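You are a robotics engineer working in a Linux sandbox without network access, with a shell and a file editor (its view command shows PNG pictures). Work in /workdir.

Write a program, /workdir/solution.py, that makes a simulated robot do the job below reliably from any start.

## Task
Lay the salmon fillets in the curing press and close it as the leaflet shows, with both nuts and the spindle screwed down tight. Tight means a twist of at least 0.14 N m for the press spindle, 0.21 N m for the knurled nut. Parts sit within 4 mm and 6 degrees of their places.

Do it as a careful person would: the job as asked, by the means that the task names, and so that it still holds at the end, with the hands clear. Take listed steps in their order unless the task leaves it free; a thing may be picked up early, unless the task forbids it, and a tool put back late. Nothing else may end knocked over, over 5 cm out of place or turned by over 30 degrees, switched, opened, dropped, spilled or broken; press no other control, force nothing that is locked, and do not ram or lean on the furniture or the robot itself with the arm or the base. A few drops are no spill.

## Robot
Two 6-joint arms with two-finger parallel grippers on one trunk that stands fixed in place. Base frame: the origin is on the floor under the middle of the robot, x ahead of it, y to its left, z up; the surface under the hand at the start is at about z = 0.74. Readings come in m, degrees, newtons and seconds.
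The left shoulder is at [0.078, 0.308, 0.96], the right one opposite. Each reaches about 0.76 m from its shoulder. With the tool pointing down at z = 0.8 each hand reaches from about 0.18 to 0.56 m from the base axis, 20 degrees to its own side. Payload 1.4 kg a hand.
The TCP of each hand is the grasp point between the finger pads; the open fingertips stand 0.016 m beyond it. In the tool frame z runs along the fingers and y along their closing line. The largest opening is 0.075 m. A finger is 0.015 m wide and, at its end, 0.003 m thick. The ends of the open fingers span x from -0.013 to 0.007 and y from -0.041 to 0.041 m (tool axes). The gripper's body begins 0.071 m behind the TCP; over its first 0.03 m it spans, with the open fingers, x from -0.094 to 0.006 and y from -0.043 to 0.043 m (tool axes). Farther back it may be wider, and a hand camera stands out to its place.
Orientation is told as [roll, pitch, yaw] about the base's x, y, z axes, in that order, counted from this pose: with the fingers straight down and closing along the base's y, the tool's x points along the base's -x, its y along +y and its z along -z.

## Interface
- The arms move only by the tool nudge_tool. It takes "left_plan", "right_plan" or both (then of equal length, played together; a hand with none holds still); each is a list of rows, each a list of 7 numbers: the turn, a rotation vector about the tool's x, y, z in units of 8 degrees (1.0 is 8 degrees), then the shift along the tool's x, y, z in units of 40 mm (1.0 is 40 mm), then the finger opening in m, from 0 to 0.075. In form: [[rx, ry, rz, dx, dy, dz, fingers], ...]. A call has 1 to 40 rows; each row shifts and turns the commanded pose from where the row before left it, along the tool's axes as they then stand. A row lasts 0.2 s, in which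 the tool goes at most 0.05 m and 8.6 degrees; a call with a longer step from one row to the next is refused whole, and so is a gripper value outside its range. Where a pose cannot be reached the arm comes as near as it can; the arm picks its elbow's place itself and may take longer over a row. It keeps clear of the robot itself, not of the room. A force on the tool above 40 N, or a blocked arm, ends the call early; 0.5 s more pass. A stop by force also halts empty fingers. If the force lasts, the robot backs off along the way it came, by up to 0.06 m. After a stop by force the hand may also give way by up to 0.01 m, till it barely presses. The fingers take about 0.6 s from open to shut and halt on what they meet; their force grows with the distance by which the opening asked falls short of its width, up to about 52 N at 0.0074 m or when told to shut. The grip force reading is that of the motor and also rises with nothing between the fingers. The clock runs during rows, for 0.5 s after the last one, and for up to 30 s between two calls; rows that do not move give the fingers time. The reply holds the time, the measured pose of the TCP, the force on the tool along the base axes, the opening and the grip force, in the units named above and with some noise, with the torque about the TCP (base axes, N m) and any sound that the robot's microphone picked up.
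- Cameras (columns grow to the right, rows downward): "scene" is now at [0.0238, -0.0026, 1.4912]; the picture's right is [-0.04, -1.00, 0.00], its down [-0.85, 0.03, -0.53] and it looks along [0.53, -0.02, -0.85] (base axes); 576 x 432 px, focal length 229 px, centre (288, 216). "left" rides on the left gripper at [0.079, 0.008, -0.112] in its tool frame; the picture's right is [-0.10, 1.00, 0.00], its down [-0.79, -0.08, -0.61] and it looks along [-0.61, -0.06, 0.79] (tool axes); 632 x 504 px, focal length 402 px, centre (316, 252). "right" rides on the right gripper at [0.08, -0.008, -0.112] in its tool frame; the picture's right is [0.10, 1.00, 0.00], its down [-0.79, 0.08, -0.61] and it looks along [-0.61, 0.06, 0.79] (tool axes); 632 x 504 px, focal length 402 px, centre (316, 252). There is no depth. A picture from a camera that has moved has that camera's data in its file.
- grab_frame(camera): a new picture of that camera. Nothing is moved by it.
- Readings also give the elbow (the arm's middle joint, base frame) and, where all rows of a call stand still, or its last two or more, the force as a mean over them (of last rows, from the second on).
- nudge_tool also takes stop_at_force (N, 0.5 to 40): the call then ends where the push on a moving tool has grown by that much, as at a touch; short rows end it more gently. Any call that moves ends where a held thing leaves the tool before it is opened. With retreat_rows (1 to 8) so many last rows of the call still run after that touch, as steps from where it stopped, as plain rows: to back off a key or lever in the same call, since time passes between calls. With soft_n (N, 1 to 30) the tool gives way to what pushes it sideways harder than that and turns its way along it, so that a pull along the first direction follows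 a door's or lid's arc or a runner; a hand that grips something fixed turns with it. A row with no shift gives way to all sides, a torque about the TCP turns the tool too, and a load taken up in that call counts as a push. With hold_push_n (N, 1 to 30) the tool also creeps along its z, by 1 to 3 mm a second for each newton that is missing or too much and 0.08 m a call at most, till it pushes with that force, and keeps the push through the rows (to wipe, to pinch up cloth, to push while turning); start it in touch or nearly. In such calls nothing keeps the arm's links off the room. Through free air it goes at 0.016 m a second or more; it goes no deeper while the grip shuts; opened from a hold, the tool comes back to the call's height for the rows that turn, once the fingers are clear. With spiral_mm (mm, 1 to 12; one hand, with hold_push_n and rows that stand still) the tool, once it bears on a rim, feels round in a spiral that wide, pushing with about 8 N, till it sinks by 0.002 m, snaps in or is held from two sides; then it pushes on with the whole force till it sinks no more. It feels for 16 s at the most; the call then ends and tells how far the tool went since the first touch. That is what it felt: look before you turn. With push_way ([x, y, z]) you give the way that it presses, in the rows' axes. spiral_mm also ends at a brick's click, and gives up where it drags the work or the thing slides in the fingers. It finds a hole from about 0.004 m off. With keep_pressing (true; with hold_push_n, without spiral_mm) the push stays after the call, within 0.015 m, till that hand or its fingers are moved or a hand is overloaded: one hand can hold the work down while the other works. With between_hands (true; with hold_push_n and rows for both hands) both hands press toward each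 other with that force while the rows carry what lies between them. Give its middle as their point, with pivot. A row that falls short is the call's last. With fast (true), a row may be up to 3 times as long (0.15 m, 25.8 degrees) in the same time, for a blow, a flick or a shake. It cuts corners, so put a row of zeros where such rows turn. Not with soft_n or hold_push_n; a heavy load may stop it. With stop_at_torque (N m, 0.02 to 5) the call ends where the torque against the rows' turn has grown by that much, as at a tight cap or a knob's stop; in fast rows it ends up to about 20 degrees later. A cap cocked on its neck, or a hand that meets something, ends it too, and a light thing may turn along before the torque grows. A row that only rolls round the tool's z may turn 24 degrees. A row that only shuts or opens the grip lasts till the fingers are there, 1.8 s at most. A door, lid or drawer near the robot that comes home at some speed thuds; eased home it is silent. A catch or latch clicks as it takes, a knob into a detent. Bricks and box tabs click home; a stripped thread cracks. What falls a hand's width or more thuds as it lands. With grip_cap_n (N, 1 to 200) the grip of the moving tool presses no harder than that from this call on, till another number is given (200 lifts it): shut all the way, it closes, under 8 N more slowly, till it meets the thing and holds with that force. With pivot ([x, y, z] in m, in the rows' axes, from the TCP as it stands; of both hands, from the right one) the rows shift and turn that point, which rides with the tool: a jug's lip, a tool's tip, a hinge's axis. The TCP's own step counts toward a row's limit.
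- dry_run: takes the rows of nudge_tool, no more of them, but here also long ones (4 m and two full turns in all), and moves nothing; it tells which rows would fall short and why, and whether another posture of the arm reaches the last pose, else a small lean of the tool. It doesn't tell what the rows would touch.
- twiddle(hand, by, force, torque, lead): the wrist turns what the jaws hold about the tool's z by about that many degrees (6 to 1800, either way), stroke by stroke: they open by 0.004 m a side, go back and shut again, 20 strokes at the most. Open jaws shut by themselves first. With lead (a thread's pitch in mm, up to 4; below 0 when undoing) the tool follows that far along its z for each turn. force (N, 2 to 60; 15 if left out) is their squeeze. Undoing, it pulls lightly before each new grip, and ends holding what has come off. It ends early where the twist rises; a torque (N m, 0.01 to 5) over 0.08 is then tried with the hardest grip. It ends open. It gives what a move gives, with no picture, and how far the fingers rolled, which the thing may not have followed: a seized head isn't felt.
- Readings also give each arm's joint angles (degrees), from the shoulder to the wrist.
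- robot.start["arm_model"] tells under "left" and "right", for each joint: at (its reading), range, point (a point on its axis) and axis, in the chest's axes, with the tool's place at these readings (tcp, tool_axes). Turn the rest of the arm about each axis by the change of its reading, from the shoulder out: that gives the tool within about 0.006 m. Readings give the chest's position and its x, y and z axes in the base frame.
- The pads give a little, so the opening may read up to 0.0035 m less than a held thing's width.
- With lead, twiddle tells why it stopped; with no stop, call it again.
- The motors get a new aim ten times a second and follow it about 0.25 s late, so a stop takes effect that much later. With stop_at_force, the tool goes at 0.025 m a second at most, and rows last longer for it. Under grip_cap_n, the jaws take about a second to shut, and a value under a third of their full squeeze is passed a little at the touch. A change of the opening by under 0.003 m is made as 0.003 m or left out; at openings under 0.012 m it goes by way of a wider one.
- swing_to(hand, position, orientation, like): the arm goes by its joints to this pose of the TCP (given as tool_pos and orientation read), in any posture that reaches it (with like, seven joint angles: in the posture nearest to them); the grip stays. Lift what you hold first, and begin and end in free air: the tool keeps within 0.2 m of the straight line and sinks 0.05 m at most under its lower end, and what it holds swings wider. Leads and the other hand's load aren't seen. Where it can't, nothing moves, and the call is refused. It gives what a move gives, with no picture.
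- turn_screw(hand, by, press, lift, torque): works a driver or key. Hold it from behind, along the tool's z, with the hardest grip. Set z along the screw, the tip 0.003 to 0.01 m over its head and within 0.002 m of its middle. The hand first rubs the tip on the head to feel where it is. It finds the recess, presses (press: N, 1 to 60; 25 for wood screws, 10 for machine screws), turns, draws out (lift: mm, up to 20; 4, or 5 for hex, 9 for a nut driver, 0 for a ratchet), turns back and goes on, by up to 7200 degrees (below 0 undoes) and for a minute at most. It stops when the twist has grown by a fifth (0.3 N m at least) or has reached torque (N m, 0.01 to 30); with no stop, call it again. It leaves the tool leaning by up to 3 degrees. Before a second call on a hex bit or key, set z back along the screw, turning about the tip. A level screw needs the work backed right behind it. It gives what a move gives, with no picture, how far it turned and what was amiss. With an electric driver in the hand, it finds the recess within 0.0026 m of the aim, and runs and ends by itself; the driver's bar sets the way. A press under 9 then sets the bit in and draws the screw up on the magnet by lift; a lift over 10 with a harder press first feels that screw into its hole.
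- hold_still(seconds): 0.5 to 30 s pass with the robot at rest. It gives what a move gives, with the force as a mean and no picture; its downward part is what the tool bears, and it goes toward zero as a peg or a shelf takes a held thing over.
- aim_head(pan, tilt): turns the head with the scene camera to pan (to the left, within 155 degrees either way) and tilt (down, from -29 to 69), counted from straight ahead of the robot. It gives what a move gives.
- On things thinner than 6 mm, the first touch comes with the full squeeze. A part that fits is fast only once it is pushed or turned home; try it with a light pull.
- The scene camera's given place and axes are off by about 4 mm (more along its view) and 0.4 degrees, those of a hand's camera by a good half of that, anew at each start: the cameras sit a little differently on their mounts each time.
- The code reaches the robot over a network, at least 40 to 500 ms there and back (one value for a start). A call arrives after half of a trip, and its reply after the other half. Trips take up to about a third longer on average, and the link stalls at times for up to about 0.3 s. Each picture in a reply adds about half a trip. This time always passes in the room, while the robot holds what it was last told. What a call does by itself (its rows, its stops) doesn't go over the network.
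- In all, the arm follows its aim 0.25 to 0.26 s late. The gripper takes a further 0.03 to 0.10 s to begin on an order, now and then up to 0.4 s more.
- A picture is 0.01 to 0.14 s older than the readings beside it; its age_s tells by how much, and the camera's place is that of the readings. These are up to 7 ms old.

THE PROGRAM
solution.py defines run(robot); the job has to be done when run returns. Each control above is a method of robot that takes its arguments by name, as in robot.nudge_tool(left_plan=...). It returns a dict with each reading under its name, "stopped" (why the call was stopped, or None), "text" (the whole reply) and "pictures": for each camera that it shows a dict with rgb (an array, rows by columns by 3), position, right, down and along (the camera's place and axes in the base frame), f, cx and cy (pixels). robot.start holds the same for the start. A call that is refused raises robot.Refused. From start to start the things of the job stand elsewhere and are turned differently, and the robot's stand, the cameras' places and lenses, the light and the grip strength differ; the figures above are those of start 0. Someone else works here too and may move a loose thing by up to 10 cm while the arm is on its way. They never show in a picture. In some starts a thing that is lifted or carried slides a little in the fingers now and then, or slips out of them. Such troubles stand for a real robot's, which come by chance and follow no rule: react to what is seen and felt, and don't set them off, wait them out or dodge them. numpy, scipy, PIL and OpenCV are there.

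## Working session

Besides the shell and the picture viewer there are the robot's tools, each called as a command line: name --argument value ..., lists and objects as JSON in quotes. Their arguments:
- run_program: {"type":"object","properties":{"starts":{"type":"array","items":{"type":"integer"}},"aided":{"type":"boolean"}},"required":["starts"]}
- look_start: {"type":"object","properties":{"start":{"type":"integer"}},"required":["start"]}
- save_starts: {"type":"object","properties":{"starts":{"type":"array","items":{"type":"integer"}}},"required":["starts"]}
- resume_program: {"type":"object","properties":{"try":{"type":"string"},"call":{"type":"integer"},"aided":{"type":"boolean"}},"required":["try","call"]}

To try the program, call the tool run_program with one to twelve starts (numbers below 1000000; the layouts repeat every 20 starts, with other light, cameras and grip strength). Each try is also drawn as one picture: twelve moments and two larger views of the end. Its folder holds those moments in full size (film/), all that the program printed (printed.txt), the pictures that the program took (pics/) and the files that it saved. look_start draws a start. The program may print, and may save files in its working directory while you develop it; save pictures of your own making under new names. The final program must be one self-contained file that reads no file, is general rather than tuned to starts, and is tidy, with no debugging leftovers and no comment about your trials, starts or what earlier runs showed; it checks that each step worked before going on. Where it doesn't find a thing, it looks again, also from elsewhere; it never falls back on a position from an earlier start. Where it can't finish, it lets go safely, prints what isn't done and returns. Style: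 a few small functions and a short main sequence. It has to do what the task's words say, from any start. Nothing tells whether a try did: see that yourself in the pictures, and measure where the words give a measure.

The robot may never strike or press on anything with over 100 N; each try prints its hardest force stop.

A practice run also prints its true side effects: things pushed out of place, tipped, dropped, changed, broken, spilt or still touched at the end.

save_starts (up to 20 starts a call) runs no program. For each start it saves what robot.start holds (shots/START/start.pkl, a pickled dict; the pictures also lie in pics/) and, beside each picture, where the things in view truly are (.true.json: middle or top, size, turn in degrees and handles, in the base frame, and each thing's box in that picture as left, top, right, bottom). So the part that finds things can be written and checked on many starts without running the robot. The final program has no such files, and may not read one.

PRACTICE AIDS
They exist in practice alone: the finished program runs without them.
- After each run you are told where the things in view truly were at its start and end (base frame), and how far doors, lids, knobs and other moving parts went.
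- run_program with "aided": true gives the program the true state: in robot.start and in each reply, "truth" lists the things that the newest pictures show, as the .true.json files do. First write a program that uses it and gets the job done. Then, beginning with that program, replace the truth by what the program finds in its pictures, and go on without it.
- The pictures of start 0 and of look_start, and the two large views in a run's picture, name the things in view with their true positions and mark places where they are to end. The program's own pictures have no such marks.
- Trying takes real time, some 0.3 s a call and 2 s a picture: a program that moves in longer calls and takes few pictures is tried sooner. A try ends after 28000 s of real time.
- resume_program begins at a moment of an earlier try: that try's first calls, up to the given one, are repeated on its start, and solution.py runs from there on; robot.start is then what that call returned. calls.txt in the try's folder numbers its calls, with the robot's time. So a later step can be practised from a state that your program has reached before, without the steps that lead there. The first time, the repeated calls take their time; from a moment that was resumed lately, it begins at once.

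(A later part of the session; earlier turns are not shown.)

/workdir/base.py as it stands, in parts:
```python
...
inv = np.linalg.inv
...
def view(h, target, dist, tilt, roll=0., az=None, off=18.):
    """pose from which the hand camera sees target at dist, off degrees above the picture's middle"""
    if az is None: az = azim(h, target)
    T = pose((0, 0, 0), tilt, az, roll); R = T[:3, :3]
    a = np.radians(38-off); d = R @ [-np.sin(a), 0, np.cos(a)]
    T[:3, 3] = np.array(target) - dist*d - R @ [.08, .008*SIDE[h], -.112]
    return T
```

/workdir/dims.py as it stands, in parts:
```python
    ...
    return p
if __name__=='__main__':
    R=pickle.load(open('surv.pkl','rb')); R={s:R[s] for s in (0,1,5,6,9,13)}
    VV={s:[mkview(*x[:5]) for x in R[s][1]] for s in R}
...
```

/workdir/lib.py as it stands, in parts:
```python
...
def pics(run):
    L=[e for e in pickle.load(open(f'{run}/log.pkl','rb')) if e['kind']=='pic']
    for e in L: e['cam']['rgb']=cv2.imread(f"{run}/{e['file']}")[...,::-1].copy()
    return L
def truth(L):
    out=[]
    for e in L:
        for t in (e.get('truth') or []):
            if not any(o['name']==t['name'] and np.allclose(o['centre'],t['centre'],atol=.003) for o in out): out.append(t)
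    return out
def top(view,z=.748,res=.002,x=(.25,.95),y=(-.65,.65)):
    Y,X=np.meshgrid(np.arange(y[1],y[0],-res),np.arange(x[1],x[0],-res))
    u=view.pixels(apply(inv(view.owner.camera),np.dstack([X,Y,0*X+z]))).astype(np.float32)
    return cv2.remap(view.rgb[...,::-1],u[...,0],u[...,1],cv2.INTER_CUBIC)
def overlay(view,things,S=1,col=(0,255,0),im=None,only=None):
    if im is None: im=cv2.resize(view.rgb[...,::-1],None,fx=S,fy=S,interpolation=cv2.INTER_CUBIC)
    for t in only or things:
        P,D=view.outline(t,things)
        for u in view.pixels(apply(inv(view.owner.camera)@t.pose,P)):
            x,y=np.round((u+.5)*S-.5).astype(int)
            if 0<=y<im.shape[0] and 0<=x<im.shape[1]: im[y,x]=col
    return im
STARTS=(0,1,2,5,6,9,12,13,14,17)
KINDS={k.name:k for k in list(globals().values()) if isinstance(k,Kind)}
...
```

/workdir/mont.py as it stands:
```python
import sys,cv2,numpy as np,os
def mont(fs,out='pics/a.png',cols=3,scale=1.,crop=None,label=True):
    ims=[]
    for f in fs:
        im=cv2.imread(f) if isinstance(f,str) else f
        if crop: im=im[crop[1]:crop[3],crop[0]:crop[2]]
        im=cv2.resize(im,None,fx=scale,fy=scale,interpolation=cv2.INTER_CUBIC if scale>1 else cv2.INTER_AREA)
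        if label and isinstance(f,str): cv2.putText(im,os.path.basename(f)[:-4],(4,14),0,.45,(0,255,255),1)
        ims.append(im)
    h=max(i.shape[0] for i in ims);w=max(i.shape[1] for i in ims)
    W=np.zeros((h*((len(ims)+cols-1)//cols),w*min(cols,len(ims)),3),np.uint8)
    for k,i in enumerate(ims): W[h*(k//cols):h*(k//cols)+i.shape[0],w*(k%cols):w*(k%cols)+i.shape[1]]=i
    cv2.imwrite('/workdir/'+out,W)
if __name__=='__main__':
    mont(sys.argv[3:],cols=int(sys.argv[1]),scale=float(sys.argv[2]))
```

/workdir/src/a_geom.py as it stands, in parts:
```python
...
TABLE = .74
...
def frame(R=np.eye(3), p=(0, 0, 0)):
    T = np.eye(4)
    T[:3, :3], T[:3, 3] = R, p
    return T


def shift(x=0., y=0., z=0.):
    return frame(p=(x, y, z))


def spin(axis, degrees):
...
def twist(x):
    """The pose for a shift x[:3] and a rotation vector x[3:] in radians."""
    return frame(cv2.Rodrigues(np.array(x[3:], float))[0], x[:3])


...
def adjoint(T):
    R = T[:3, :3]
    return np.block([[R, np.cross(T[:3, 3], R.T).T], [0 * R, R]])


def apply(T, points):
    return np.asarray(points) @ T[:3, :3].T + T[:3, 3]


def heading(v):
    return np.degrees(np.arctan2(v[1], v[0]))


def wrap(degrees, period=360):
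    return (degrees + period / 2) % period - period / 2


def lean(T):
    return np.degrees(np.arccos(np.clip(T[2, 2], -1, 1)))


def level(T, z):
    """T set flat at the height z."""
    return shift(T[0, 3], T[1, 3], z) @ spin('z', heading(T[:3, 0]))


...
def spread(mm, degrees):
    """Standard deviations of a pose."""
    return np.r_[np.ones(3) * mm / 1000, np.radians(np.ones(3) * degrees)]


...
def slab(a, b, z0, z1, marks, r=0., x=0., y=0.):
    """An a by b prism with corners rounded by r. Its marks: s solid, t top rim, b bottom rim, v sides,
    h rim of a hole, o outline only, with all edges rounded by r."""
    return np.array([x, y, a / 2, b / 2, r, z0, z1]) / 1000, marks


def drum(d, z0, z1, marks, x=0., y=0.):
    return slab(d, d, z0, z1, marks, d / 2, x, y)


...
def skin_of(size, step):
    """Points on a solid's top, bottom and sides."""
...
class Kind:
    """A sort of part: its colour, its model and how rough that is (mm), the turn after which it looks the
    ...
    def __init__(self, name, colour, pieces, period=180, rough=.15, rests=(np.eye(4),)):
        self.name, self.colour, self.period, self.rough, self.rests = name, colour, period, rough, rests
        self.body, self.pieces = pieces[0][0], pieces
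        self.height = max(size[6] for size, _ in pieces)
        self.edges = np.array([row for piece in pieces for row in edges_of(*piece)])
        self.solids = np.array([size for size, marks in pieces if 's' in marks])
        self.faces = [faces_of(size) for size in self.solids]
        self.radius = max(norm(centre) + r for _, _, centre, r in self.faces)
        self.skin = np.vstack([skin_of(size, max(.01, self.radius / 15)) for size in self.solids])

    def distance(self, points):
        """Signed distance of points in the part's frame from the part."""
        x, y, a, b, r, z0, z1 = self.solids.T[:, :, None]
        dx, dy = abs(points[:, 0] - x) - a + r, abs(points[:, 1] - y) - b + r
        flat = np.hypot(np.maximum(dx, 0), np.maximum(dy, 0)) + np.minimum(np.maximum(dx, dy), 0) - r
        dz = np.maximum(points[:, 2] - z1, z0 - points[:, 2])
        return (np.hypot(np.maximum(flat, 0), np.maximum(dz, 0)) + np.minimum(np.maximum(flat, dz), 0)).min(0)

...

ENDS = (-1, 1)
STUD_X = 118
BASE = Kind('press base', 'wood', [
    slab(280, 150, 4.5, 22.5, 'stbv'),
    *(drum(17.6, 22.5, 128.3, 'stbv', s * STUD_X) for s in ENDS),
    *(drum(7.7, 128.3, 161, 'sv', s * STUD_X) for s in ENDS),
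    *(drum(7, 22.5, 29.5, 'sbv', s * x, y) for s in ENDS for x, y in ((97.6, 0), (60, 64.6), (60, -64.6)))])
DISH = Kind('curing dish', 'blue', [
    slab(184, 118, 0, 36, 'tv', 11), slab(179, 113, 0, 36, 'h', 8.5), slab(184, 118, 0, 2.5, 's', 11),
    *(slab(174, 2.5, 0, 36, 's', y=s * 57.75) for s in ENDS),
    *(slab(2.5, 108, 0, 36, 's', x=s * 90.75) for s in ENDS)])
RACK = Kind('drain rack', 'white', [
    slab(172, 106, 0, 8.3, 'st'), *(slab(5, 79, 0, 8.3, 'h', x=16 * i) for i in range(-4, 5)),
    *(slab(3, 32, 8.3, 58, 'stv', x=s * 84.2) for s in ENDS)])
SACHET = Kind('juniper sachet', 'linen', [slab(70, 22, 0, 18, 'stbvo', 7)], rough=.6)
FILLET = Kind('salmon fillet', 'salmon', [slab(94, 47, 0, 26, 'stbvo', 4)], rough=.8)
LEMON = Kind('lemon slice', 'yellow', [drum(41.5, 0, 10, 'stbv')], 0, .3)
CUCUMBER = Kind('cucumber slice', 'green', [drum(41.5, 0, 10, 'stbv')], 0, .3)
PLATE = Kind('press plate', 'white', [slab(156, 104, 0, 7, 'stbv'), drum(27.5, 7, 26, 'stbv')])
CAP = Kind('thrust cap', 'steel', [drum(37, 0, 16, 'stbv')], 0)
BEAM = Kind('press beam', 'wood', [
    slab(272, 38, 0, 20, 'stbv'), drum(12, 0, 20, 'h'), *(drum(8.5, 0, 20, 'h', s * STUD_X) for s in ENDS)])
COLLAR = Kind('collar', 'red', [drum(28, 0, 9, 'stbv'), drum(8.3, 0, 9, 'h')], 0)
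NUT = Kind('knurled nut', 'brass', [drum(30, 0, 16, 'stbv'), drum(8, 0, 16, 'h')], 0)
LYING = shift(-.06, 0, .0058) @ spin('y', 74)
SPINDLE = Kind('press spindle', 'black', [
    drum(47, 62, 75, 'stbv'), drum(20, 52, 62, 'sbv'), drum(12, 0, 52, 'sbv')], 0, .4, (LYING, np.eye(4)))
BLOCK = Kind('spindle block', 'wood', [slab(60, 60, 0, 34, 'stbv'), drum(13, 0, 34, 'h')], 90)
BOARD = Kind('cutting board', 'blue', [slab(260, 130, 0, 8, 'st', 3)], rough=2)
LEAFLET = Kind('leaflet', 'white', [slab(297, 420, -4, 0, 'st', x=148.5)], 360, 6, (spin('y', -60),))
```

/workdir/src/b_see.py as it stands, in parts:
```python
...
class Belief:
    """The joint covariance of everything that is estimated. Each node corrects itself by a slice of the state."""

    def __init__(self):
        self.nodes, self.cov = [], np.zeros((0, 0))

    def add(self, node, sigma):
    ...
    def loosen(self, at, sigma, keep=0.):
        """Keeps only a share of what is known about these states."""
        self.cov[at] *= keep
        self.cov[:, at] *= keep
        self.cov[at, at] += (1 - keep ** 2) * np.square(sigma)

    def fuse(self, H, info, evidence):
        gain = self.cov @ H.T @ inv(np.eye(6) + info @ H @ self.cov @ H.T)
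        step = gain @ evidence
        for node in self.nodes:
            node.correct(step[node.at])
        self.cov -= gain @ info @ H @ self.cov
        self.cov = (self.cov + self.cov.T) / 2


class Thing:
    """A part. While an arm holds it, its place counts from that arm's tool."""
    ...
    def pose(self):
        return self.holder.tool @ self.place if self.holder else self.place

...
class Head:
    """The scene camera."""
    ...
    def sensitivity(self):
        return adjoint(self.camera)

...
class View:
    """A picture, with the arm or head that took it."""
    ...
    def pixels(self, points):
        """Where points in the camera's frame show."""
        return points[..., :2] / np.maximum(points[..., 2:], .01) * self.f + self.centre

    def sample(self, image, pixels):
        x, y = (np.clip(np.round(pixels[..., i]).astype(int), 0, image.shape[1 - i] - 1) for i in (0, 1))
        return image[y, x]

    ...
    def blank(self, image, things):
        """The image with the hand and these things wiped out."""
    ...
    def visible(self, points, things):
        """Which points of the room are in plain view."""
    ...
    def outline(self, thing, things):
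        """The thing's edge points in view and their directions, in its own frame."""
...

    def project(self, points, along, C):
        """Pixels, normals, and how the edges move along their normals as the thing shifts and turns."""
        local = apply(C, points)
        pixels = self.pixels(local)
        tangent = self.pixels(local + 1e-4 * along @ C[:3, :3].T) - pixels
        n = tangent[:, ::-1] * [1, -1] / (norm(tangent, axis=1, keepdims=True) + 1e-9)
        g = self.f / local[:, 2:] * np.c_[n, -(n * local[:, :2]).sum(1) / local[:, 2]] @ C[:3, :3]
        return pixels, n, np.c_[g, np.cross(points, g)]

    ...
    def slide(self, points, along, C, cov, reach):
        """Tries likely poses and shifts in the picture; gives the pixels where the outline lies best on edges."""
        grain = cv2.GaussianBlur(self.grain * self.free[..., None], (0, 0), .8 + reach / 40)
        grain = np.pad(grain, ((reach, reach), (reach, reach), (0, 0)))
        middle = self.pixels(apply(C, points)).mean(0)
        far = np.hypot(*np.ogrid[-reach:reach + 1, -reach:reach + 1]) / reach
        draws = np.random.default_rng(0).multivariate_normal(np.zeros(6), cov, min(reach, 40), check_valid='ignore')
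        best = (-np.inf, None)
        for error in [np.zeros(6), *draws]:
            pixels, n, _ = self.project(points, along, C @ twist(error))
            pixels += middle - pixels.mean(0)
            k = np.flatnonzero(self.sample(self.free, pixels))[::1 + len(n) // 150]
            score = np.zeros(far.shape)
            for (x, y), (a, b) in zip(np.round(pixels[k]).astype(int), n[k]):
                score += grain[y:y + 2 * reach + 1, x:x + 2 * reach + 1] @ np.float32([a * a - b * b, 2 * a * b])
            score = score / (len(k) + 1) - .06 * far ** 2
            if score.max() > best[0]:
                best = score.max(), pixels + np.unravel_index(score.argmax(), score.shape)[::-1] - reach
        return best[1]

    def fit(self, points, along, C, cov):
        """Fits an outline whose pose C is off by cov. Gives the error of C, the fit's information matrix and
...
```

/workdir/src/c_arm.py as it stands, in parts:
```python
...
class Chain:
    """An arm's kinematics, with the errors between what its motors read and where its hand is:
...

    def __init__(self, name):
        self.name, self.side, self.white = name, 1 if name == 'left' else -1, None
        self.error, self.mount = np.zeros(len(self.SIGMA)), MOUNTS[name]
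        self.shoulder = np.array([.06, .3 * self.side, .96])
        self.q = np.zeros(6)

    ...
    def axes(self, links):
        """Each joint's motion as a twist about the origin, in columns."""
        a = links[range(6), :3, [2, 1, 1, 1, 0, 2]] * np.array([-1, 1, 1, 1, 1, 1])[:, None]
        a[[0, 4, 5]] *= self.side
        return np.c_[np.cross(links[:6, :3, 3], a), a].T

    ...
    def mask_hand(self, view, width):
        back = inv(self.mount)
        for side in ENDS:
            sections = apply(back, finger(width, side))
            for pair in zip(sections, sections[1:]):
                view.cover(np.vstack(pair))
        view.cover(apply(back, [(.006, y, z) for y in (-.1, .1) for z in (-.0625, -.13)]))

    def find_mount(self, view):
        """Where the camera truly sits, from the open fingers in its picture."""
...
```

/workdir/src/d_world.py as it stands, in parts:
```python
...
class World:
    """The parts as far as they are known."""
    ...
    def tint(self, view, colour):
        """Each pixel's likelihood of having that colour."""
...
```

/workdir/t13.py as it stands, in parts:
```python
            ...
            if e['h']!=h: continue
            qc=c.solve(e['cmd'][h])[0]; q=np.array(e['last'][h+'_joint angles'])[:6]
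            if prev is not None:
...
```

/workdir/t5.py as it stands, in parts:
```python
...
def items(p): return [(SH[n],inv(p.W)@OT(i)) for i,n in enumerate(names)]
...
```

```bash
cd /workdir && sed -i "s/_joint angles'\])\[:6\]/_joint angles'])[[0,1,3,4,5,6]]/; /^e=L\[0\]/d" t13.py && python3 t13.py
```

```text
007_start0 left 6 E [0. 0. 0.] [0. 0. 0.] b [-0.02  0.25  0.15  0.55  0.    0.46] g [ 0.015 -0.034  0.186  0.   ] rms [0.05 0.07 0.08 0.01 0.   0.12]
007_start0 left 6 E [-2.5  3.2 -0.4] [0.21 0.1  0.1 ] b [-0.    0.23  0.06  0.63  0.    0.51] g [0.002 0.017 0.42  0.   ] rms [0.   0.04 0.05 0.01 0.   0.03]
007_start0 right 6 E [0. 0. 0.] [0. 0. 0.] b [-0.07  0.16  0.01  0.45  0.    0.52] g [ 0.016 -0.047  0.234  0.   ] rms [0.07 0.15 0.2  0.15 0.   0.03]
007_start0 right 6 E [ 2.9  1.1 -2. ] [ 0.01 -0.16 -0.04] b [-0.05  0.14 -0.06  0.32 -0.    0.46] g [-0.001  0.031 -0.41   0.   ] rms [0.   0.04 0.09 0.   0.   0.08]
007_start1 left 6 E [0. 0. 0.] [0. 0. 0.] b [-0.22  0.02 -0.63  0.35  0.    0.6 ] g [-0.061  0.172 -0.048  0.   ] rms [0.05 0.53 1.12 0.07 0.   0.18]
007_start1 left 6 E [100.4 -46.    5.6] [-2.42 -5.1  -0.55] b [-0.1   0.73  1.1  -0.73 -0.    0.51] g [-0.157 -0.812 -1.991  0.   ] rms [0.02 0.09 0.25 0.11 0.   0.32]
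007_start1 right 6 E [0. 0. 0.] [0. 0. 0.] b [0.03 0.28 0.29 0.42 0.   0.49] g [ 0.013 -0.069  0.358  0.   ] rms [0.15 0.41 0.78 0.13 0.   0.1 ]
007_start1 right 6 E [ 20.4 -17.9  -5.4] [-0.84 -1.23  0.19] b [0.24 0.41 0.16 0.44 0.   0.57] g [-0.102 -0.013  0.061  0.   ] rms [0.   0.32 0.56 0.11 0.   0.32]
007_start5 left 6 E [0. 0. 0.] [0. 0. 0.] b [-0.02  0.11 -0.05  0.47  0.    0.63] g [-0.009  0.004  0.151  0.   ] rms [0.05 0.14 0.15 0.06 0.   0.09]
007_start5 left 6 E [21.7 -3.4 -2. ] [-0.11 -1.11  0.13] b [0.01 0.21 0.13 0.25 0.   0.7 ] g [-0.056 -0.109 -0.514  0.   ] rms [0.02 0.08 0.1  0.02 0.   0.07]
007_start5 right 6 E [0. 0. 0.] [0. 0. 0.] b [-0.01  0.11  0.02  0.46  0.    0.49] g [ 0.002 -0.001 -0.475  0.   ] rms [0.03 0.15 0.18 0.04 0.   0.07]
007_start5 right 6 E [ 8.1  0.3 -1.6] [ 0.05 -0.47  0.06] b [ 0.04  0.13 -0.03  0.36  0.    0.53] g [-0.043  0.044 -0.968  0.   ] rms [0.05 0.1  0.15 0.06 0.   0.02]
007_start9 left 6 E [0. 0. 0.] [0. 0. 0.] b [ 0.08  0.18  0.04  0.51 -0.    0.5 ] g [ 0.002 -0.007  0.545  0.   ] rms [0.1  0.17 0.35 0.03 0.   0.11]
007_start9 left 6 E [-27.9   8.9   0.7] [0.49 1.34 0.02] b [ 0.12  0.01 -0.43  0.72  0.    0.54] g [0.008 0.296 0.616 0.   ] rms [0.02 0.06 0.11 0.03 0.   0.08]
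007_start9 right 6 E [0. 0. 0.] [0. 0. 0.] b [-0.07  0.34  0.33  0.55  0.    0.62] g [ 0.012 -0.064 -0.031  0.   ] rms [0.1  0.42 0.78 0.09 0.   0.03]
007_start9 right 6 E [ -9.4 -21.4  -7.3] [-0.98  0.32  0.25] b [ 0.06  0.19 -0.26  0.31 -0.    0.73] g [-0.048  0.375 -2.077  0.   ] rms [0.03 0.3  0.51 0.15 0.   0.19]
006_start3 left 39 E [0. 0. 0.] [0. 0. 0.] b [ 0.07  0.1  -0.13  0.28  0.27  0.42] g [ 0.009 -0.029  0.118 -0.365] rms [0.16 0.23 0.42 0.26 0.16 0.15]
006_start3 left 39 E [-3.9  2.3  0.4] [ 0.06  0.18 -0.06] b [ 0.08  0.11 -0.21  0.24  0.25  0.42] g [ 0.003  0.006  0.222 -0.383] rms [0.13 0.21 0.36 0.27 0.16 0.14]
006_start3 right 34 E [0. 0. 0.] [0. 0. 0.] b [0.03 0.18 0.13 0.33 0.4  0.41] g [-0.01  -0.004 -0.196 -0.132] rms [0.1  0.16 0.22 0.28 0.18 0.15]
006_start3 right 34 E [-0.7 -0.3  1.4] [ 0.02 -0.01  0.  ] b [0.03 0.19 0.1  0.29 0.4  0.42] g [-0.039  0.003  0.206 -0.167] rms [0.08 0.17 0.21 0.25 0.17 0.13]
006_start23 left 39 E [0. 0. 0.] [0. 0. 0.] b [ 0.04  0.15 -0.08  0.24  0.3   0.5 ] g [-0.011  0.003 -0.056 -0.263] rms [0.18 0.35 0.41 0.31 0.17 0.19]
006_start23 left 39 E [ 2.7 -1.1  0.6] [-0.08 -0.14 -0.03] b [ 0.04  0.15 -0.05  0.28  0.32  0.49] g [-0.018 -0.037  0.143 -0.256] rms [0.18 0.35 0.41 0.28 0.14 0.19]
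006_start23 right 34 E [0. 0. 0.] [0. 0. 0.] b [-0.03  0.33  0.21  0.37  0.38  0.4 ] g [-0.004 -0.093  0.459 -0.152] rms [0.14 0.27 0.59 0.44 0.16 0.17]
006_start23 right 34 E [-3.3  1.2 -0. ] [ 0.01  0.14 -0.12] b [-0.01  0.28  0.12  0.31  0.37  0.42] g [-0.015 -0.015  0.154 -0.122] rms [0.15 0.25 0.55 0.41 0.15 0.2 ]
```

```bash
cd /workdir && python3 - <<'E'
import re
s=open('src/a_geom.py').read()
i=s.index("ENDS = (-1, 1)")
s=s[:i]+'''ENDS = (-1, 1)
STUD_X = 118
BASE = Kind('press base', 'wood', [
    slab(280, 150, 4.5, 22.5, 'stbv'),
    *(drum(17.6, 22.5, 128.3, 'stbv', s * STUD_X) for s in ENDS),
    *(drum(7.7, 128.3, 163, 'sv', s * STUD_X) for s in ENDS),
    *(drum(7, 22.5, 29.5, 'sbv', s * x, y) for s in ENDS for x, y in ((97.6, 0), (60, 64.6), (60, -64.6)))])
DISH = Kind('curing dish', 'blue', [
    slab(184, 118, 0, 36, 'tbv', 11), slab(179, 113, 0, 36, 'h', 8.5), slab(184, 118, 0, 2.5, 's', 11),
    *(slab(174, 2.5, 0, 36, 's', y=s * 57.75) for s in ENDS),
    *(slab(2.5, 108, 0, 36, 's', x=s * 90.75) for s in ENDS)])
RACK = Kind('drain rack', 'white', [
    slab(172, 106, 0, 8.3, 'st'), *(slab(5, 79, 0, 8.3, 'h', x=16 * i) for i in range(-4, 5)),
    *(slab(3, 32, 8.3, 58, 'stv', x=s * 84.2) for s in ENDS)])
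SACHET = Kind('juniper sachet', 'linen', [slab(69.5, 22, 0, 18.5, 'stbvo', 7.5)], rough=.6)
FILLET = Kind('salmon fillet', 'salmon', [slab(94, 47, 0, 26, 'stbvo', 4)], rough=.8)
LEMON = Kind('lemon slice', 'yellow', [drum(42, 0, 9.8, 'stbv')], 0, .3)
CUCUMBER = Kind('cucumber slice', 'green', [drum(40.5, 0, 9.8, 'stbv')], 0, .3)
PLATE = Kind('press plate', 'white', [slab(156, 104, 0, 7, 'stbv'), drum(27.5, 7, 26, 'stbv')])
CAP = Kind('thrust cap', 'steel', [drum(37.2, 0, 14.5, 'stbv')], 0)
BEAM = Kind('press beam', 'wood', [
    slab(272, 38, 0, 20, 'stbv'), drum(12, 0, 20, 'h'), *(drum(8.5, 0, 20, 'h', s * STUD_X) for s in ENDS)])
COLLAR = Kind('collar', 'red', [drum(28, 0, 9, 'stbv'), drum(8.3, 0, 9, 'h')], 0)
NUT = Kind('knurled nut', 'brass', [drum(30, 0, 16, 'stbv'), drum(8, 0, 16, 'h')], 0)
LYING = shift(-.06, 0, .0058) @ spin('y', 74)
SPINDLE = Kind('press spindle', 'black', [
    drum(46, 60, 75, 'stbv'), drum(20, 52, 60, 'sbv'), drum(11.6, 0, 52, 'sbv')], 0, .4, (LYING, np.eye(4)))
BLOCK = Kind('spindle block', 'wood', [slab(60, 60, 0, 34, 'stbv'), drum(13, 0, 34, 'h')], 90)
BOARD = Kind('cutting board', 'blue', [slab(260, 126, 0, 8, 'st', 3)], rough=2)
LEAFLET = Kind('leaflet', 'white', [slab(297, 420, -4, 0, 'st', x=148.5)], 360, 6, (shift(z=.004) @ spin('y', -60),))
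'''
open('src/a_geom.py','w').write(s)
E
cat > t14.py <<'E'
from lib import *
ims=[]
for s in STARTS:
    L=pics(f'runs/007_start{s}'); C={'scene':Head()}; w=World(C.values()); v=View(L[2]['cam'],C['scene'])
    t=w.tint(v,'table'); im=top(v,z=.74,res=.003,x=(.2,.95),y=(-.7,.7)); v.rgb=np.dstack([(t*255).astype(np.uint8)]*3)
    ims.append(np.hstack([im,top(v,z=.74,res=.003,x=(.2,.95),y=(-.7,.7))]))
cv2.imwrite('pics/a.png',np.vstack([np.hstack(ims[i:i+2]) for i in range(0,10,2)]))
E
python3 t14.py
```

```text
(no output)
```

View /workdir/pics/a.png

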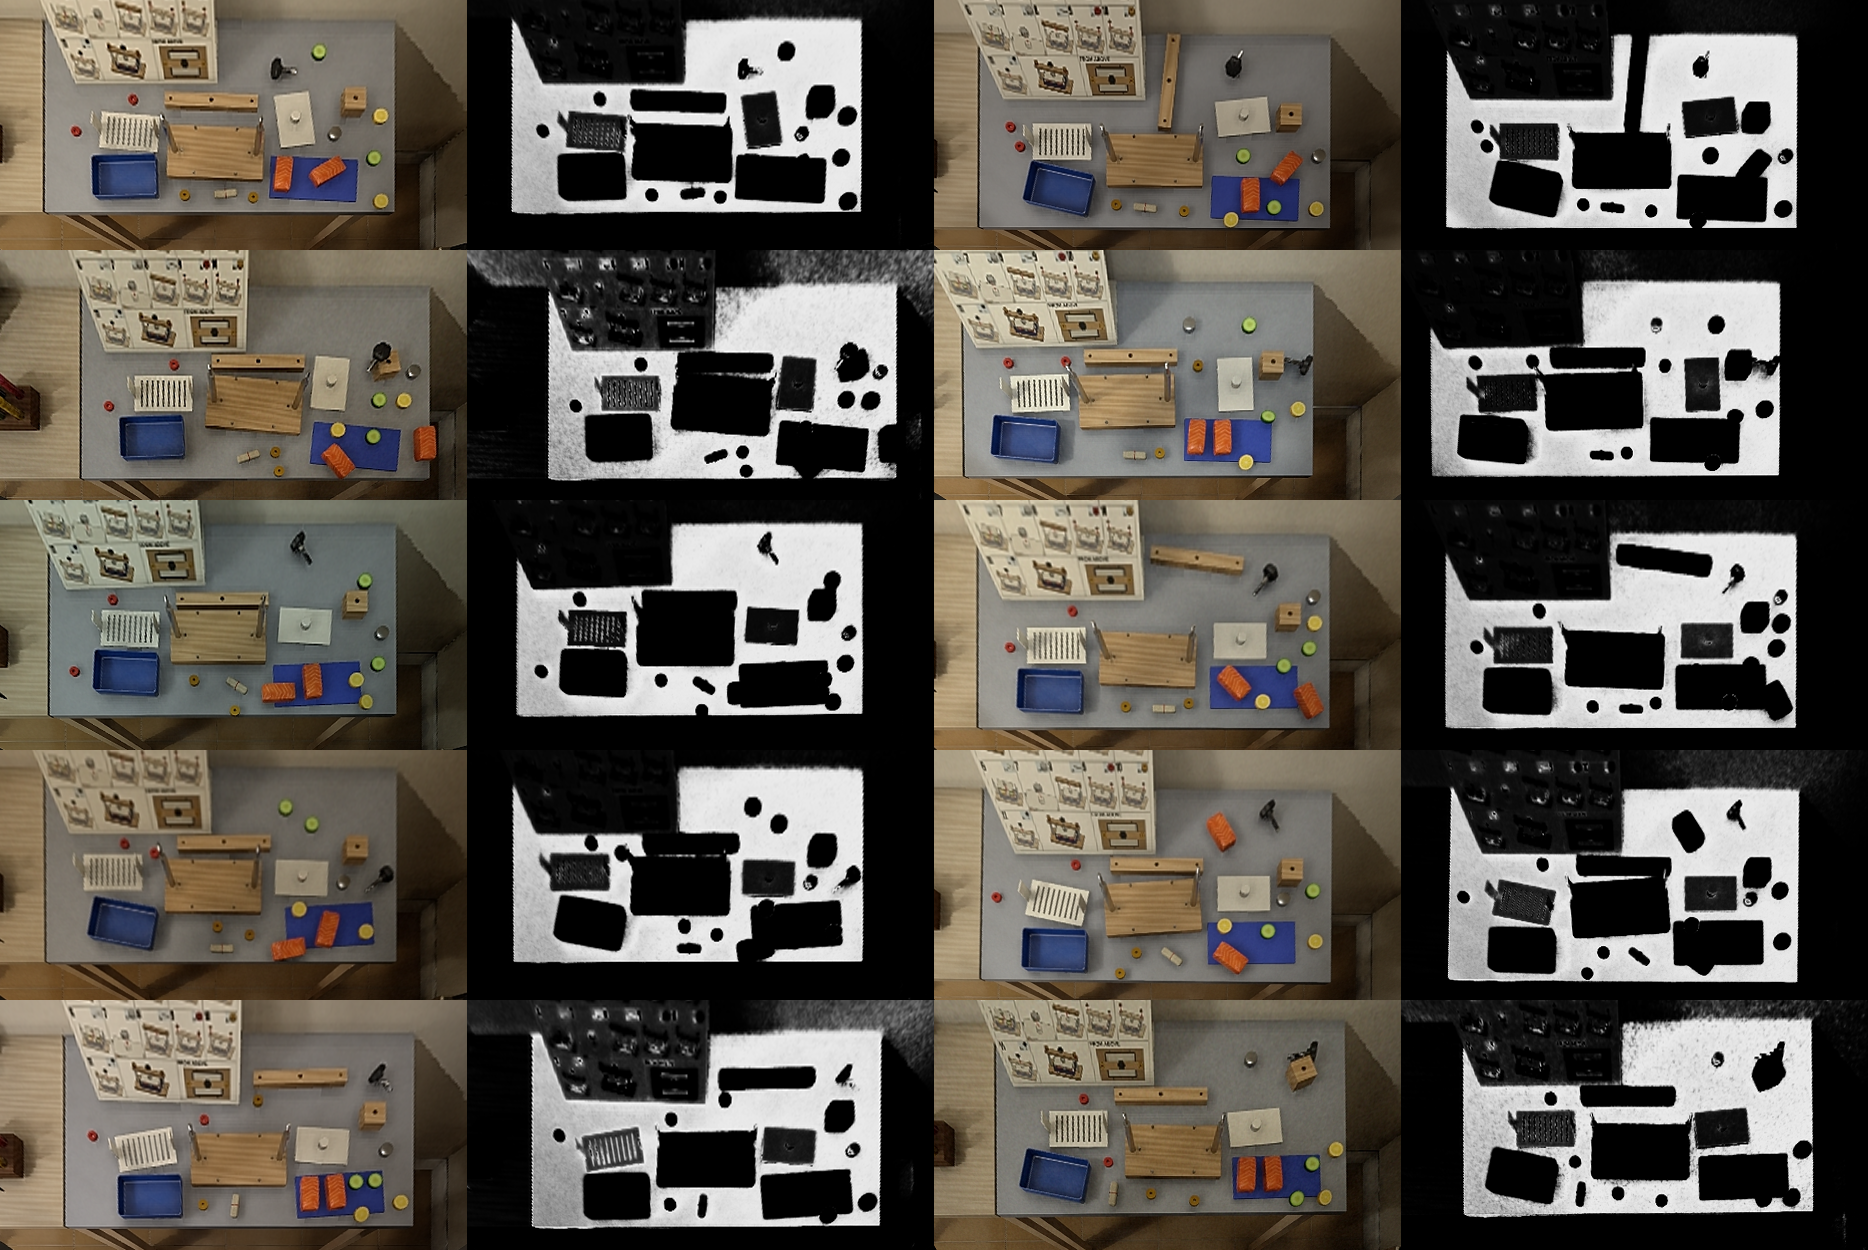

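```bash
cd /workdir && cat > src/d_world.py <<'E'


# ---------------------------------------------------------------- finding and following the parts

# Mean and spread of log(R/G), log(B/G) and log(G), counted from the table's grey.
COLOURS = {
    'table': ((0, -.01, -.1), (.03, .05, .3)), 'wood': ((.19, -.34, 0), (.05, .09, .35)),
    'blue': ((-.27, .6, -.5), (.15, .25, .5)), 'white': ((.015, -.07, .38), (.04, .05, .16)),
    'salmon': ((.7, -.78, -.35), (.2, .22, .4)), 'yellow': ((.1, -.8, .25), (.06, .25, .22)),
    'green': ((-.14, -.63, .2), (.09, .2, .45)), 'linen': ((.06, -.16, .15), (.04, .05, .17)),
    'red': ((.95, -.1, -.8), (.3, .2, .5)), 'black': ((0, -.05, -1.4), (.1, .12, .45)),
    'brass': ((.3, -1.05, -.35), (.12, .3, .45)), 'steel': ((.05, -.11, -.35), (.04, .07, .3))}
SLOPES = np.array([(s * np.cos(a), s * np.sin(a)) for s in np.arange(0, .45, .03) for a in np.arange(24) * np.pi / 12])


class World:
    """The parts as far as they are known, and a grid of places on the table."""

    def __init__(self):
        self.belief, self.things = Belief(), []
        self.grid = np.array([(x, y, TABLE) for x in np.arange(.2, .92, .004) for y in np.arange(-.7, .7, .004)])

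    def of(self, kind):
        return [thing for thing in self.things if thing.kind is kind]

    def add(self, kind):
        thing = Thing(kind, shift(z=-1))
        self.belief.add(thing, np.ones(6))
        return thing

    def forget(self, thing):
        self.things = [other for other in self.things if other is not thing]

    def find_table(self, view):
        """Cuts the grid down to the table's top."""
        grey = view.sample(self.tint(view, 'table'), view.project(self.grid)) > .5
        grey = cv2.erode(grey.reshape(len(np.unique(self.grid[:, 0])), -1).astype(np.uint8), np.ones((3, 3)))
        _, labels, stats, _ = cv2.connectedComponentsWithStats(grey)
        large = 1 + np.flatnonzero(stats[1:, cv2.CC_STAT_AREA] > .1 * stats[1:, cv2.CC_STAT_AREA].max())
        box = cv2.boxPoints(cv2.minAreaRect(cv2.findNonZero(np.isin(labels, large).astype(np.uint8))))
        self.grid = self.grid[cv2.fillConvexPoly(0 * grey, box.round().astype(np.int32), 1).ravel() > 0]

    def ground(self, points, without=None):
        """The height of whatever lies topmost at these places."""
        z = np.full(len(points), TABLE)
        for thing in self.things:
            if thing is not without and not thing.holder and lean(thing.pose) < 5 and thing.kind.bears:
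                local = apply(inv(thing.pose), points)
                for x, y, a, b, _, _, top in thing.kind.solids[thing.kind.solids[:, 2:4].min(1) > .015]:
                    inside = (abs(local[:, 0] - x) < a) & (abs(local[:, 1] - y) < b)
                    z[inside] = np.maximum(z[inside], thing.pose[2, 3] + top)
        return z

    def rested(self, thing, T):
        """The pose that the thing takes when it is let down at T, and whether the ground there is uneven."""
        if lean(T) > 45 or thing.kind.radius > .08:
            return T, False
        foot = apply(level(T, 0), skin_of(thing.kind.body * [1, 1, 1, 1, 1, 0, 0], .003))
        ground = self.ground(foot, thing)
        heights = (ground - SLOPES @ (foot - T[:3, 3])[:, :2].T).max(1)
        best = np.argmin(heights + .002 * norm(SLOPES, axis=1))
        tipped = twist([0, 0, 0, SLOPES[best, 1], -SLOPES[best, 0], 0])
        return shift(T[0, 3], T[1, 3], heights[best]) @ tipped @ spin('z', heading(T[:3, 0])), np.ptp(ground) > .003

    def lay(self, thing, T, mm, degrees):
        """Takes the thing to be lying at about T."""
        thing.place, uneven = self.rested(thing, T)
        z, tilt = (1.5, 6) if uneven else (1, 2) if lean(T) > 45 else (.5 if T[2, 3] > TABLE + .002 else .2, .25)
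        self.belief.reset(thing, spread((mm, mm, z), (tilt, tilt, degrees)), thing.place[:3, :3].T)

    def coupling(self, view, thing):
        """How the thing's pose in the camera depends on the state."""
        H = np.zeros((6, len(self.belief.cov)))
        A = adjoint(inv(thing.pose))
        H[:, thing.at] = np.eye(6)
        H[:, view.owner.at] -= A @ view.owner.sensitivity()
        if thing.holder:
            H[:, thing.holder.at] += A @ thing.holder.sensitivity()
        return H

    def tint(self, view, colour):
        """Each pixel's likelihood of having that colour."""
        if view.tints is None:
            shade = np.log(cv2.GaussianBlur(view.rgb, (0, 0), .5).astype(np.float32) + 8)
            shade = shade @ np.float32([[1, 0, 0], [-1, -1, 1], [0, 1, 0]])
            bare = self.grid[::23][(abs(self.grid[::23, :2] - [.56, 0]) < [.24, .45]).all(1)]
            bare = bare[view.visible(bare, self.things)]
            if view.owner.white is None or len(bare) > 250:
                view.owner.white = np.median(view.sample(shade, view.project(bare)), 0)
            odds = {name: (1 + (((shade - view.owner.white - np.float32(mean)) / np.float32(sd)) ** 2).sum(2) / 6) ** -5
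                    for name, (mean, sd) in COLOURS.items()}
            total = sum(odds.values()) + .003
            view.tints = {name: p / total for name, p in odds.items()}
        return view.tints[colour]

    def match(self, view, thing):
        """Fits the thing in the view. Gives how well it fits, None if it is hidden, and the update called for."""
        points, along = view.outline(thing, self.things)
        if len(points) < 12:
            return None, None
        H, C = self.coupling(view, thing), inv(view.owner.camera) @ thing.pose
        error, info, evidence, share = view.fit(points, along, C, H @ self.belief.cov @ H.T + np.diag(spread(.1, .05) ** 2))
        ray = inv(C)[:3, 3]
        size = np.ptp(view.pixels(apply(C, points)), axis=0).max()
        floor = np.diag((thing.kind.rough / 1000 / np.repeat([1, thing.kind.radius], 3)) ** 2)
        floor[:3, :3] += np.outer(ray, ray) * (.6 / size) ** 2
        damp = inv(np.eye(6) + info @ floor)
        return share, (H, damp @ info, damp @ evidence)

    def measure(self, view, thing, least=.55):
        """Updates the belief from the thing's outline, if that fits well enough. Gives how well."""
        share, update = self.match(view, thing)
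        if share is not None and share > least:
            self.belief.fuse(*update)
        return share

    def review(self, view):
        """Measures the things in view, the plainest first. Gives how well each fits."""
        counts = {thing: len(view.outline(thing, self.things)[0]) / thing.kind.rough ** .5 for thing in self.things}
        shares = {thing: self.measure(view, thing) for thing in sorted(counts, key=counts.get)[::-1] if counts[thing]}
        return {thing: share for thing, share in shares.items() if share is not None}

    def places(self, view, thing, near):
        """Poses at which the picture has the thing's colour and not round it, best first."""
        kind = thing.kind
        grid = self.grid if near is None else self.grid[norm(self.grid[:, :2] - near[:2], axis=1) < .14]
        grid = np.c_[grid[:, :2], self.ground(grid, thing)][::1 + 2 * (kind.radius > .08)]
        tint = view.blank(self.tint(view, kind.colour), [
            t for t in self.things if t is not thing and (t.kind.colour == kind.colour or t.kind is LEAFLET)])
        x, y, a, b, r, z0, z1 = kind.body
        middle = np.array([x, y, (z0 + z1) / 2])
        inner = middle + .75 * (kind.skin[np.linspace(0, len(kind.skin) - 1, 60).astype(int)] - middle)
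        ring = skin_of((x, y, a + .008, b + .008, r + .008, z1, z1), max(a, b) / 3)
        ring = ring[kind.distance(ring) > .006]
        found = []
        for T in kind.stances():
            def seen(spots, points):
                return view.sample(tint, view.project(spots[:, None] + apply(T, points))).mean(1)
            spots = grid[seen(grid, inner[::12]) > .15]
            score = seen(spots, inner) - seen(spots, ring)
            found += [(score[i], shift(*spots[i]) @ T) for i in np.argsort(-score)[:150]]
        best = []
        for score, T in sorted(found, key=lambda item: -item[0]):
            if score < .12 or best and (score < .4 * best[0][0] or len(best) > 7):
                break
            if all(kind.apart(T, other) > .012 for _, other in best):
                best.append((score, T))
        return best

    def find(self, view, thing, near=None, least=.5):
        """Searches the picture for the thing, anywhere or near a place."""
        before, trials = (thing.place, self.belief.cov.copy()), []
        for score, T in self.places(view, thing, near):
            self.lay(thing, T, 4, 5)
            share = self.match(view, thing)[0] or 0
            trials += [(score + 1.5 * share, T)] * (share > least)
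        if trials and max(score for score, _ in trials) > 1.3:
            self.lay(thing, max(trials, key=lambda trial: trial[0])[1], 4, 5)
            self.measure(view, thing, 0)
            self.things += [thing] * (thing not in self.things)
            return True
        thing.place, self.belief.cov = before
        return False
E
python3 - <<'E'
s=open('/workdir/src/b_see.py').read()
s=s.replace('''    def fuse(self, H''','''    def reset(self, node, sigma, axes=np.eye(3)):
        """Forgets what was known of a pose; its doubt is now sigma along these axes."""
        self.loosen(node.at, np.zeros(6))
        A = adjoint(frame(axes))
        self.cov[np.ix_(node.at, node.at)] = A @ np.diag(sigma ** 2) @ A.T

    def fuse(self, H''')
s=s.replace("def project(self, points, along, C)","def trace(self, points, along, C)").replace("self.project(points, along","self.trace(points, along")
s=s.replace('''    def sample(self''','''    def project(self, points):
        """Where points of the room show."""
        return self.pixels(apply(inv(self.owner.camera), points))

    def sample(self''')
s=s.replace('''    def __init__(self):
        self.name, self.error, self.told, self.white = 'scene', np.zeros(6), np.eye(4), None
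''','''    def __init__(self, belief):
        self.name, self.error, self.told, self.white = 'scene', np.zeros(6), np.eye(4), None
        belief.add(self, self.SIGMA)
''')
open('/workdir/src/b_see.py','w').write(s)
s=open('/workdir/src/a_geom.py').read()
s=s.replace('''    def distance(self, points):''','''    def stances(self):
        """The poses in which it may lie at a spot."""
        step = np.clip(.7 / self.radius, 4, 15)
        return [spin('z', turn) @ rest for rest in self.rests
                for turn in np.arange(0, 360 if lean(rest) else self.period or 1, step)
                if self is not LEAFLET or abs(wrap(turn)) < 15]

    def apart(self, A, B):
        """How far the part stands out at A from where it would be at B."""
        return self.distance(apply(inv(B) @ A, self.skin[::1 + len(self.skin) // 40])).max()

    def distance(self, points):''')
s=s.replace("        self.height = max(size[6] for size, _ in pieces)\n","        self.height, self.bears = max(size[6] for size, _ in pieces), self.body[2] > .04\n")
open('/workdir/src/a_geom.py','w').write(s)
s=open('/workdir/src/c_arm.py').read()
s=s.replace('''    def __init__(self, name):
        self.name, self.side''','''    def __init__(self, name, belief):
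        belief.add(self, self.SIGMA)
        self.belief, self.name, self.side''').replace("self.white = name, 1 if","self.white = belief, name, 1 if")
open('/workdir/src/c_arm.py','w').write(s)
E
cat > t11.py <<'E'
from lib import *
ORDER=[BASE,LEAFLET,DISH,BOARD,PLATE,RACK,BEAM,BLOCK,FILLET,FILLET,LEMON,LEMON,CUCUMBER,CUCUMBER,COLLAR,COLLAR,NUT,NUT,SPINDLE,SACHET,CAP]
def errs(w,T):
    D=[]
    for t in w.things:
        c=apply(t.pose,[0,0,t.kind.height/2]); d=[c-x['centre'] for x in T if x['name']==t.kind.name]
        if d: D.append((t,c,min(d,key=norm)))
    good=[x for x in D if norm(x[2])<.03]; A=np.vstack([[[1,0,-c[1]],[0,1,c[0]]] for t,c,d in good]); b=np.concatenate([d[:2] for t,c,d in good]); p=np.linalg.lstsq(A,b,rcond=None)[0]
    r=[(t,d-np.r_[p[0]-p[2]*c[1],p[1]+p[2]*c[0],0]) for t,c,d in D]
    return f"gauge {(p*1000).round(0)} med {np.median([norm(d) for t,d in r])*1000:.1f} "+' '.join(f"{t.kind.name.split()[-1]}{(d*1000).round(0)}" for t,d in r if norm(d)>.003)
def survey(s,verbose=True):
    L=pics(f'runs/007_start{s}'); T=truth(L); w=World(); C={'scene':Head(w.belief),'left':Chain('left',w.belief),'right':Chain('right',w.belief)}; t0=time.time()
    for e in L[:2]: C[e['h']].find_mount(View(e['cam'],C[e['h']]))
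    v=View(L[2]['cam'],C['scene']); out=[]; w.find_table(v); miss=[]
    for k in ORDER:
        t=w.add(k); ok=w.find(v,t)
        if not ok: miss.append(t)
    print(s,round(time.time()-t0),np.ptp(w.grid,axis=0)[:2],'MISS',*[t.kind.name for t in miss],errs(w,T)); V=[]; bad=[]
    for i,e in enumerate(L[3:]):
        a=C[e['h']]; q=a.q; v=View(e['cam'],a); a.mask_hand(v,.075); w.belief.loosen(a.at[16:],a.REST); a.error[16:]=0
        if i%5==0:
            cov=w.belief.cov.copy(); w.measure(v,w.of(BASE)[0],.3); w.belief.cov=cov
        r=w.review(v); bad+=[f"{i}{t.kind.name.split()[-1][:4]}{sh:.1f}" for t,sh in r.items() if sh<.6]; v.cam=a.camera; v.q=a.q; V.append(v)
    print('   ',round(time.time()-t0),errs(w,T),'BAD',*bad)
    return w,V,C,T
if __name__=='__main__':
    R={}
    for s in [int(a) for a in sys.argv[1:]] or STARTS:
        w,V,C,T=survey(s); R[s]=(w,[(v.rgb,v.f,v.centre,v.cam,v.free,v.q,v.owner.name) for v in V],C,T)
    pickle.dump(R,open('surv.pkl','wb'))
E
cat >> lib.py <<'E'
import copyreg
def kind_named(n): return KINDS[n]
copyreg.pickle(Kind,lambda k:(kind_named,(k.name,)))
E
export OMP_NUM_THREADS=1 OPENBLAS_NUM_THREADS=1; python3 t11.py
```

```text
Traceback (most recent call last):
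  File "/workdir/t11.py", line 29, in <module>
    w,V,C,T=survey(s); R[s]=(w,[(v.rgb,v.f,v.centre,v.cam,v.free,v.q,v.owner.name) for v in V],C,T)
            ~~~~~~^^^
  File "/workdir/t11.py", line 16, in survey
    t=w.add(k); ok=w.find(v,t)
                   ~~~~~~^^^^^
  File "/workdir/src/d_world.py", line 156, in find
    trials += [(score + 1.5 * share, T)] * (share > least)
              ~~~~~~~~~~~~~~~~~~~~~~~~~~~^~~~~~~~~~~~~~~~~
TypeError: can't multiply sequence by non-int of type 'numpy.bool'
```

```bash
cd /workdir && python3 - <<'E'
s=open('src/d_world.py').read()
s=s.replace("            trials += [(score + 1.5 * share, T)] * (share > least)\n","            if share > least:\n                trials.append((score + 1.5 * share, T))\n")
open('src/d_world.py','w').write(s)
E
export OMP_NUM_THREADS=1 OPENBLAS_NUM_THREADS=1; python3 t11.py
```

```text
0 7 [0.576 1.044] MISS gauge [  2. -12.   1.] med 2.4 dish[ 0.  3. -0.] slice[-3. -3. -0.] slice[ 0. -4. -0.] slice[ 3. -1. -0.] nut[-0.  3. -0.] sachet[ -0. -12.   0.]
    10 gauge [  0. -12.   0.] med 1.5 spindle[-12.   4.   2.] sachet[  2. -11.   0.] BAD 0spin0.5 1spin0.5 2spin0.5 3spin0.5 5spin0.5 7spin0.4 8fill0.4 8spin0.4 9spin0.3
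1 8 [0.572 1.04 ] MISS gauge [-13.   4. -21.] med 5.1 dish[ 2.  6. -0.] rack[1. 5. 0.] fillet[ 1. -5. -4.] fillet[-4. -1.  3.] slice[-2. -6. -0.] slice[ 0. -4. -6.] slice[-2. -5. -0.] collar[1. 7. 1.] collar[2. 6. 0.] spindle[5. 2. 1.] sachet[-3.  1.  0.] cap[-1. -5. -1.]
    10 gauge [-14.   3. -18.] med 1.5 fillet[-2.  0.  3.] slice[ 1. -3. -6.] spindle[ 3.  4. -1.] BAD 0fill0.5 0slic0.4 0boar0.3 1spin0.6 2spin0.6 2fill0.6 2sach0.6 2boar0.3 2leaf0.4 3spin0.4 4spin0.6 8boar0.4 8fill0.5 8spin0.5 9spin0.4
2 7 [0.596 1.048] MISS gauge [-12. -24.  12.] med 6.2 base[ 1.  5. -1.] dish[ -35. -621.   -0.] rack[1. 6. 0.] beam[1. 3. 0.] fillet[ 0. -0. -5.] fillet[-4. -6.  0.] slice[ 2. -3. -6.] slice[-1. -6. -0.] slice[ 0. -5. -6.] collar[0. 6. 0.] collar[-2.  4.  1.] spindle[ 24. -21. -22.] sachet[-2.  7.  0.] cap[ 2. -8. -1.]
    10 gauge [-12. -22.   8.] med 2.4 dish[ -34. -620.   -0.] fillet[ 0. -0. -5.] slice[ 2. -6. -6.] slice[ 0. -2. -4.] spindle[ 24. -20. -22.] BAD 0plat0.6 0dish0.4 0leaf0.6 1leaf0.6 2dish0.4 2spin0.2 2boar0.1 2nut0.5 3boar0.5 5boar0.6 6boar0.4 7boar0.1 8dish0.4 8slic0.4 8spin0.5 9spin0.4
5 8 [0.576 1.036] MISS gauge [ 9. -8.  4.] med 3.6 dish[-2.  4. -0.] rack[0. 4. 0.] block[ 0. -4.  0.] slice[-3. -1. -0.] slice[-1. -4. -0.] slice[ 3. -2. -0.] slice[ 3. -4. -2.] collar[2. 5. 1.] collar[0. 3. 1.] spindle[-1. -4.  0.] sachet[-4.  2.  0.] cap[ 4. -0. -1.]
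    10 gauge [ 9. -7.  3.] med 1.5 spindle[ 2. -2. -2.] BAD
6 7 [0.568 1.028] MISS gauge [-17.  -5.  -4.] med 4.2 dish[-1. -4. -0.] rack[-1. -4.  0.] fillet[ 5.  1. -8.] fillet[ 5. -2. -8.] slice[ 0.  3. -0.] slice[1. 4. 3.] slice[ 1.  4. -0.] slice[-5.  3. -0.] collar[-0. -6.  0.] collar[-2. -6.  1.] spindle[-5.  1.  0.] sachet[1. 3. 0.] cap[-1.  4. -1.]
    10 gauge [-17.  -6.  -4.] med 0.8 fillet[ 3. -2. -8.] fillet[ 2. -2. -8.] BAD 0boar0.2 1boar0.1 2boar0.4 2fill0.3 2fill0.2 2leaf0.0 6fill0.5 8boar0.3 8spin0.6 8fill0.4 8fill0.6 9spin0.6
9 7 [0.572 1.044] MISS cutting board gauge [-2. -9.  4.] med 3.2 base[ 0.  3. -1.] dish[-1.  4. -0.] fillet[ 3. -0. -8.] fillet[-0. -2. -5.] slice[ 2. -2. -8.] slice[ 3. -3. -8.] spindle[ 43. -24.   1.] sachet[-1.  3.  0.] cap[-3. -2. -1.]
    10 gauge [-2. -9.  5.] med 2.8 dish[-0.  3. -0.] fillet[ 2. -2. -8.] fillet[-0. -1. -5.] slice[-0. -6. -8.] slice[ 1. -8. -8.] collar[1. 3. 0.] spindle[ 42. -24.   0.] BAD 0coll0.6 0fill0.4 1spin0.5 2fill0.5 2slic0.4 2leaf0.3 2fill0.4 8slic0.3 8slic0.3 8fill0.4 8spin0.5 9spin0.4
12 7 [0.58  1.044] MISS collar gauge [-5.  9.  7.] med 3.1 base[ 3. -1. -1.] rack[ 4.  2. -0.] fillet[ 0. -4.  0.] slice[ 1. -3. -0.] slice[-9.  0. -0.] slice[ 2.  6. -0.] collar[-8.  0.  1.] spindle[ 38. -37.   1.] sachet[3. 5. 0.]
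    10 gauge [-6.  7.  9.] med 0.9 spindle[ 39. -36.  -1.] BAD 0spin0.6 2spin0.4 2leaf0.1 8spin0.4 9spin0.3
13 8 [0.576 1.04 ] MISS gauge [-12. -25.  -2.] med 2.6 dish[-1.  3. -0.] fillet[ 0. -3.  0.] slice[-1. -6. -0.] slice[ 0. -5. -0.] slice[ 0. -3. -0.] collar[-0. -3.  0.] spindle[-0. -6.  0.] cap[ 1. -5. -1.]
    10 gauge [-11. -24.  -5.] med 1.0  BAD 0base0.5 2spin0.5 5dish0.5 6nut0.4
14 7 [0.588 1.048] MISS gauge [  1. -13. -19.] med 3.3 base[-0.  3. -0.] rack[ 1.  4. -0.] beam[4. 1. 0.] slice[-3. -1.  1.] slice[-2. -5. -0.] slice[-0. -4. -0.] nut[ 309. -162.   -0.] spindle[39.  8.  1.] sachet[-0.  4.  0.] cap[ 1. -3. -1.]
    10 gauge [  1. -12. -19.] med 1.4 nut[ 308. -162.    0.] spindle[38.  9.  0.] BAD 0fill0.5 2dish0.4 2leaf0.4 3dish0.5 4leaf0.6 8spin0.5 8nut0.6 9spin0.5
17 8 [0.592 1.048] MISS curing dish gauge [ -7. -14.  32.] med 3.6 base[-1.  3. -1.] fillet[ 3. -0. -8.] fillet[ 3. -2. -8.] slice[-1. -4. -5.] slice[-1. -1. -6.] slice[ 4. -4. -8.] nut[-0.  4. -0.] nut[ -22. -124.   -0.] spindle[-1. -8. -0.] sachet[-0.  5.  0.]
    10 gauge [ -5. -11.  28.] med 3.2 fillet[ 2. -2. -8.] fillet[ 1. -2. -8.] slice[-1. -2. -5.] slice[-1. -1. -6.] slice[ 3. -7. -8.] collar[-1.  3.  0.] nut[-1.  3.  0.] nut[ -23. -125.   -0.] spindle[ -0. -10.   1.] sachet[-1.  3.  0.] BAD 0fill0.6 0slic0.2 2fill0.2 2slic0.6 2slic0.5 2fill0.1 3boar0.4 8slic0.4 8spin0.5 9spin0.5
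```

```bash
cd /workdir && cat > t15.py <<'E'
from lib import *
R=pickle.load(open('surv.pkl','rb'))
class Fix:
    def __init__(s,c): s.camera=c
def mk(v):
    o=View.__new__(View); o.rgb,o.f,o.centre,cam,o.free,o.q,o.name=v; o.owner=Fix(cam); return o
if __name__=='__main__':
    ims=[]
    for s,i in [(6,8),(1,8),(17,8),(5,8),(0,9),(9,9)]:
        w,V,C,T=R[s]; v=mk(V[i]); im=overlay(v,w.things); ims.append(im[:380])
    cv2.imwrite('pics/a.png',np.vstack([np.hstack(ims[i:i+3]) for i in (0,3)]))
E
python3 t15.py
```

```text
(no output)
```

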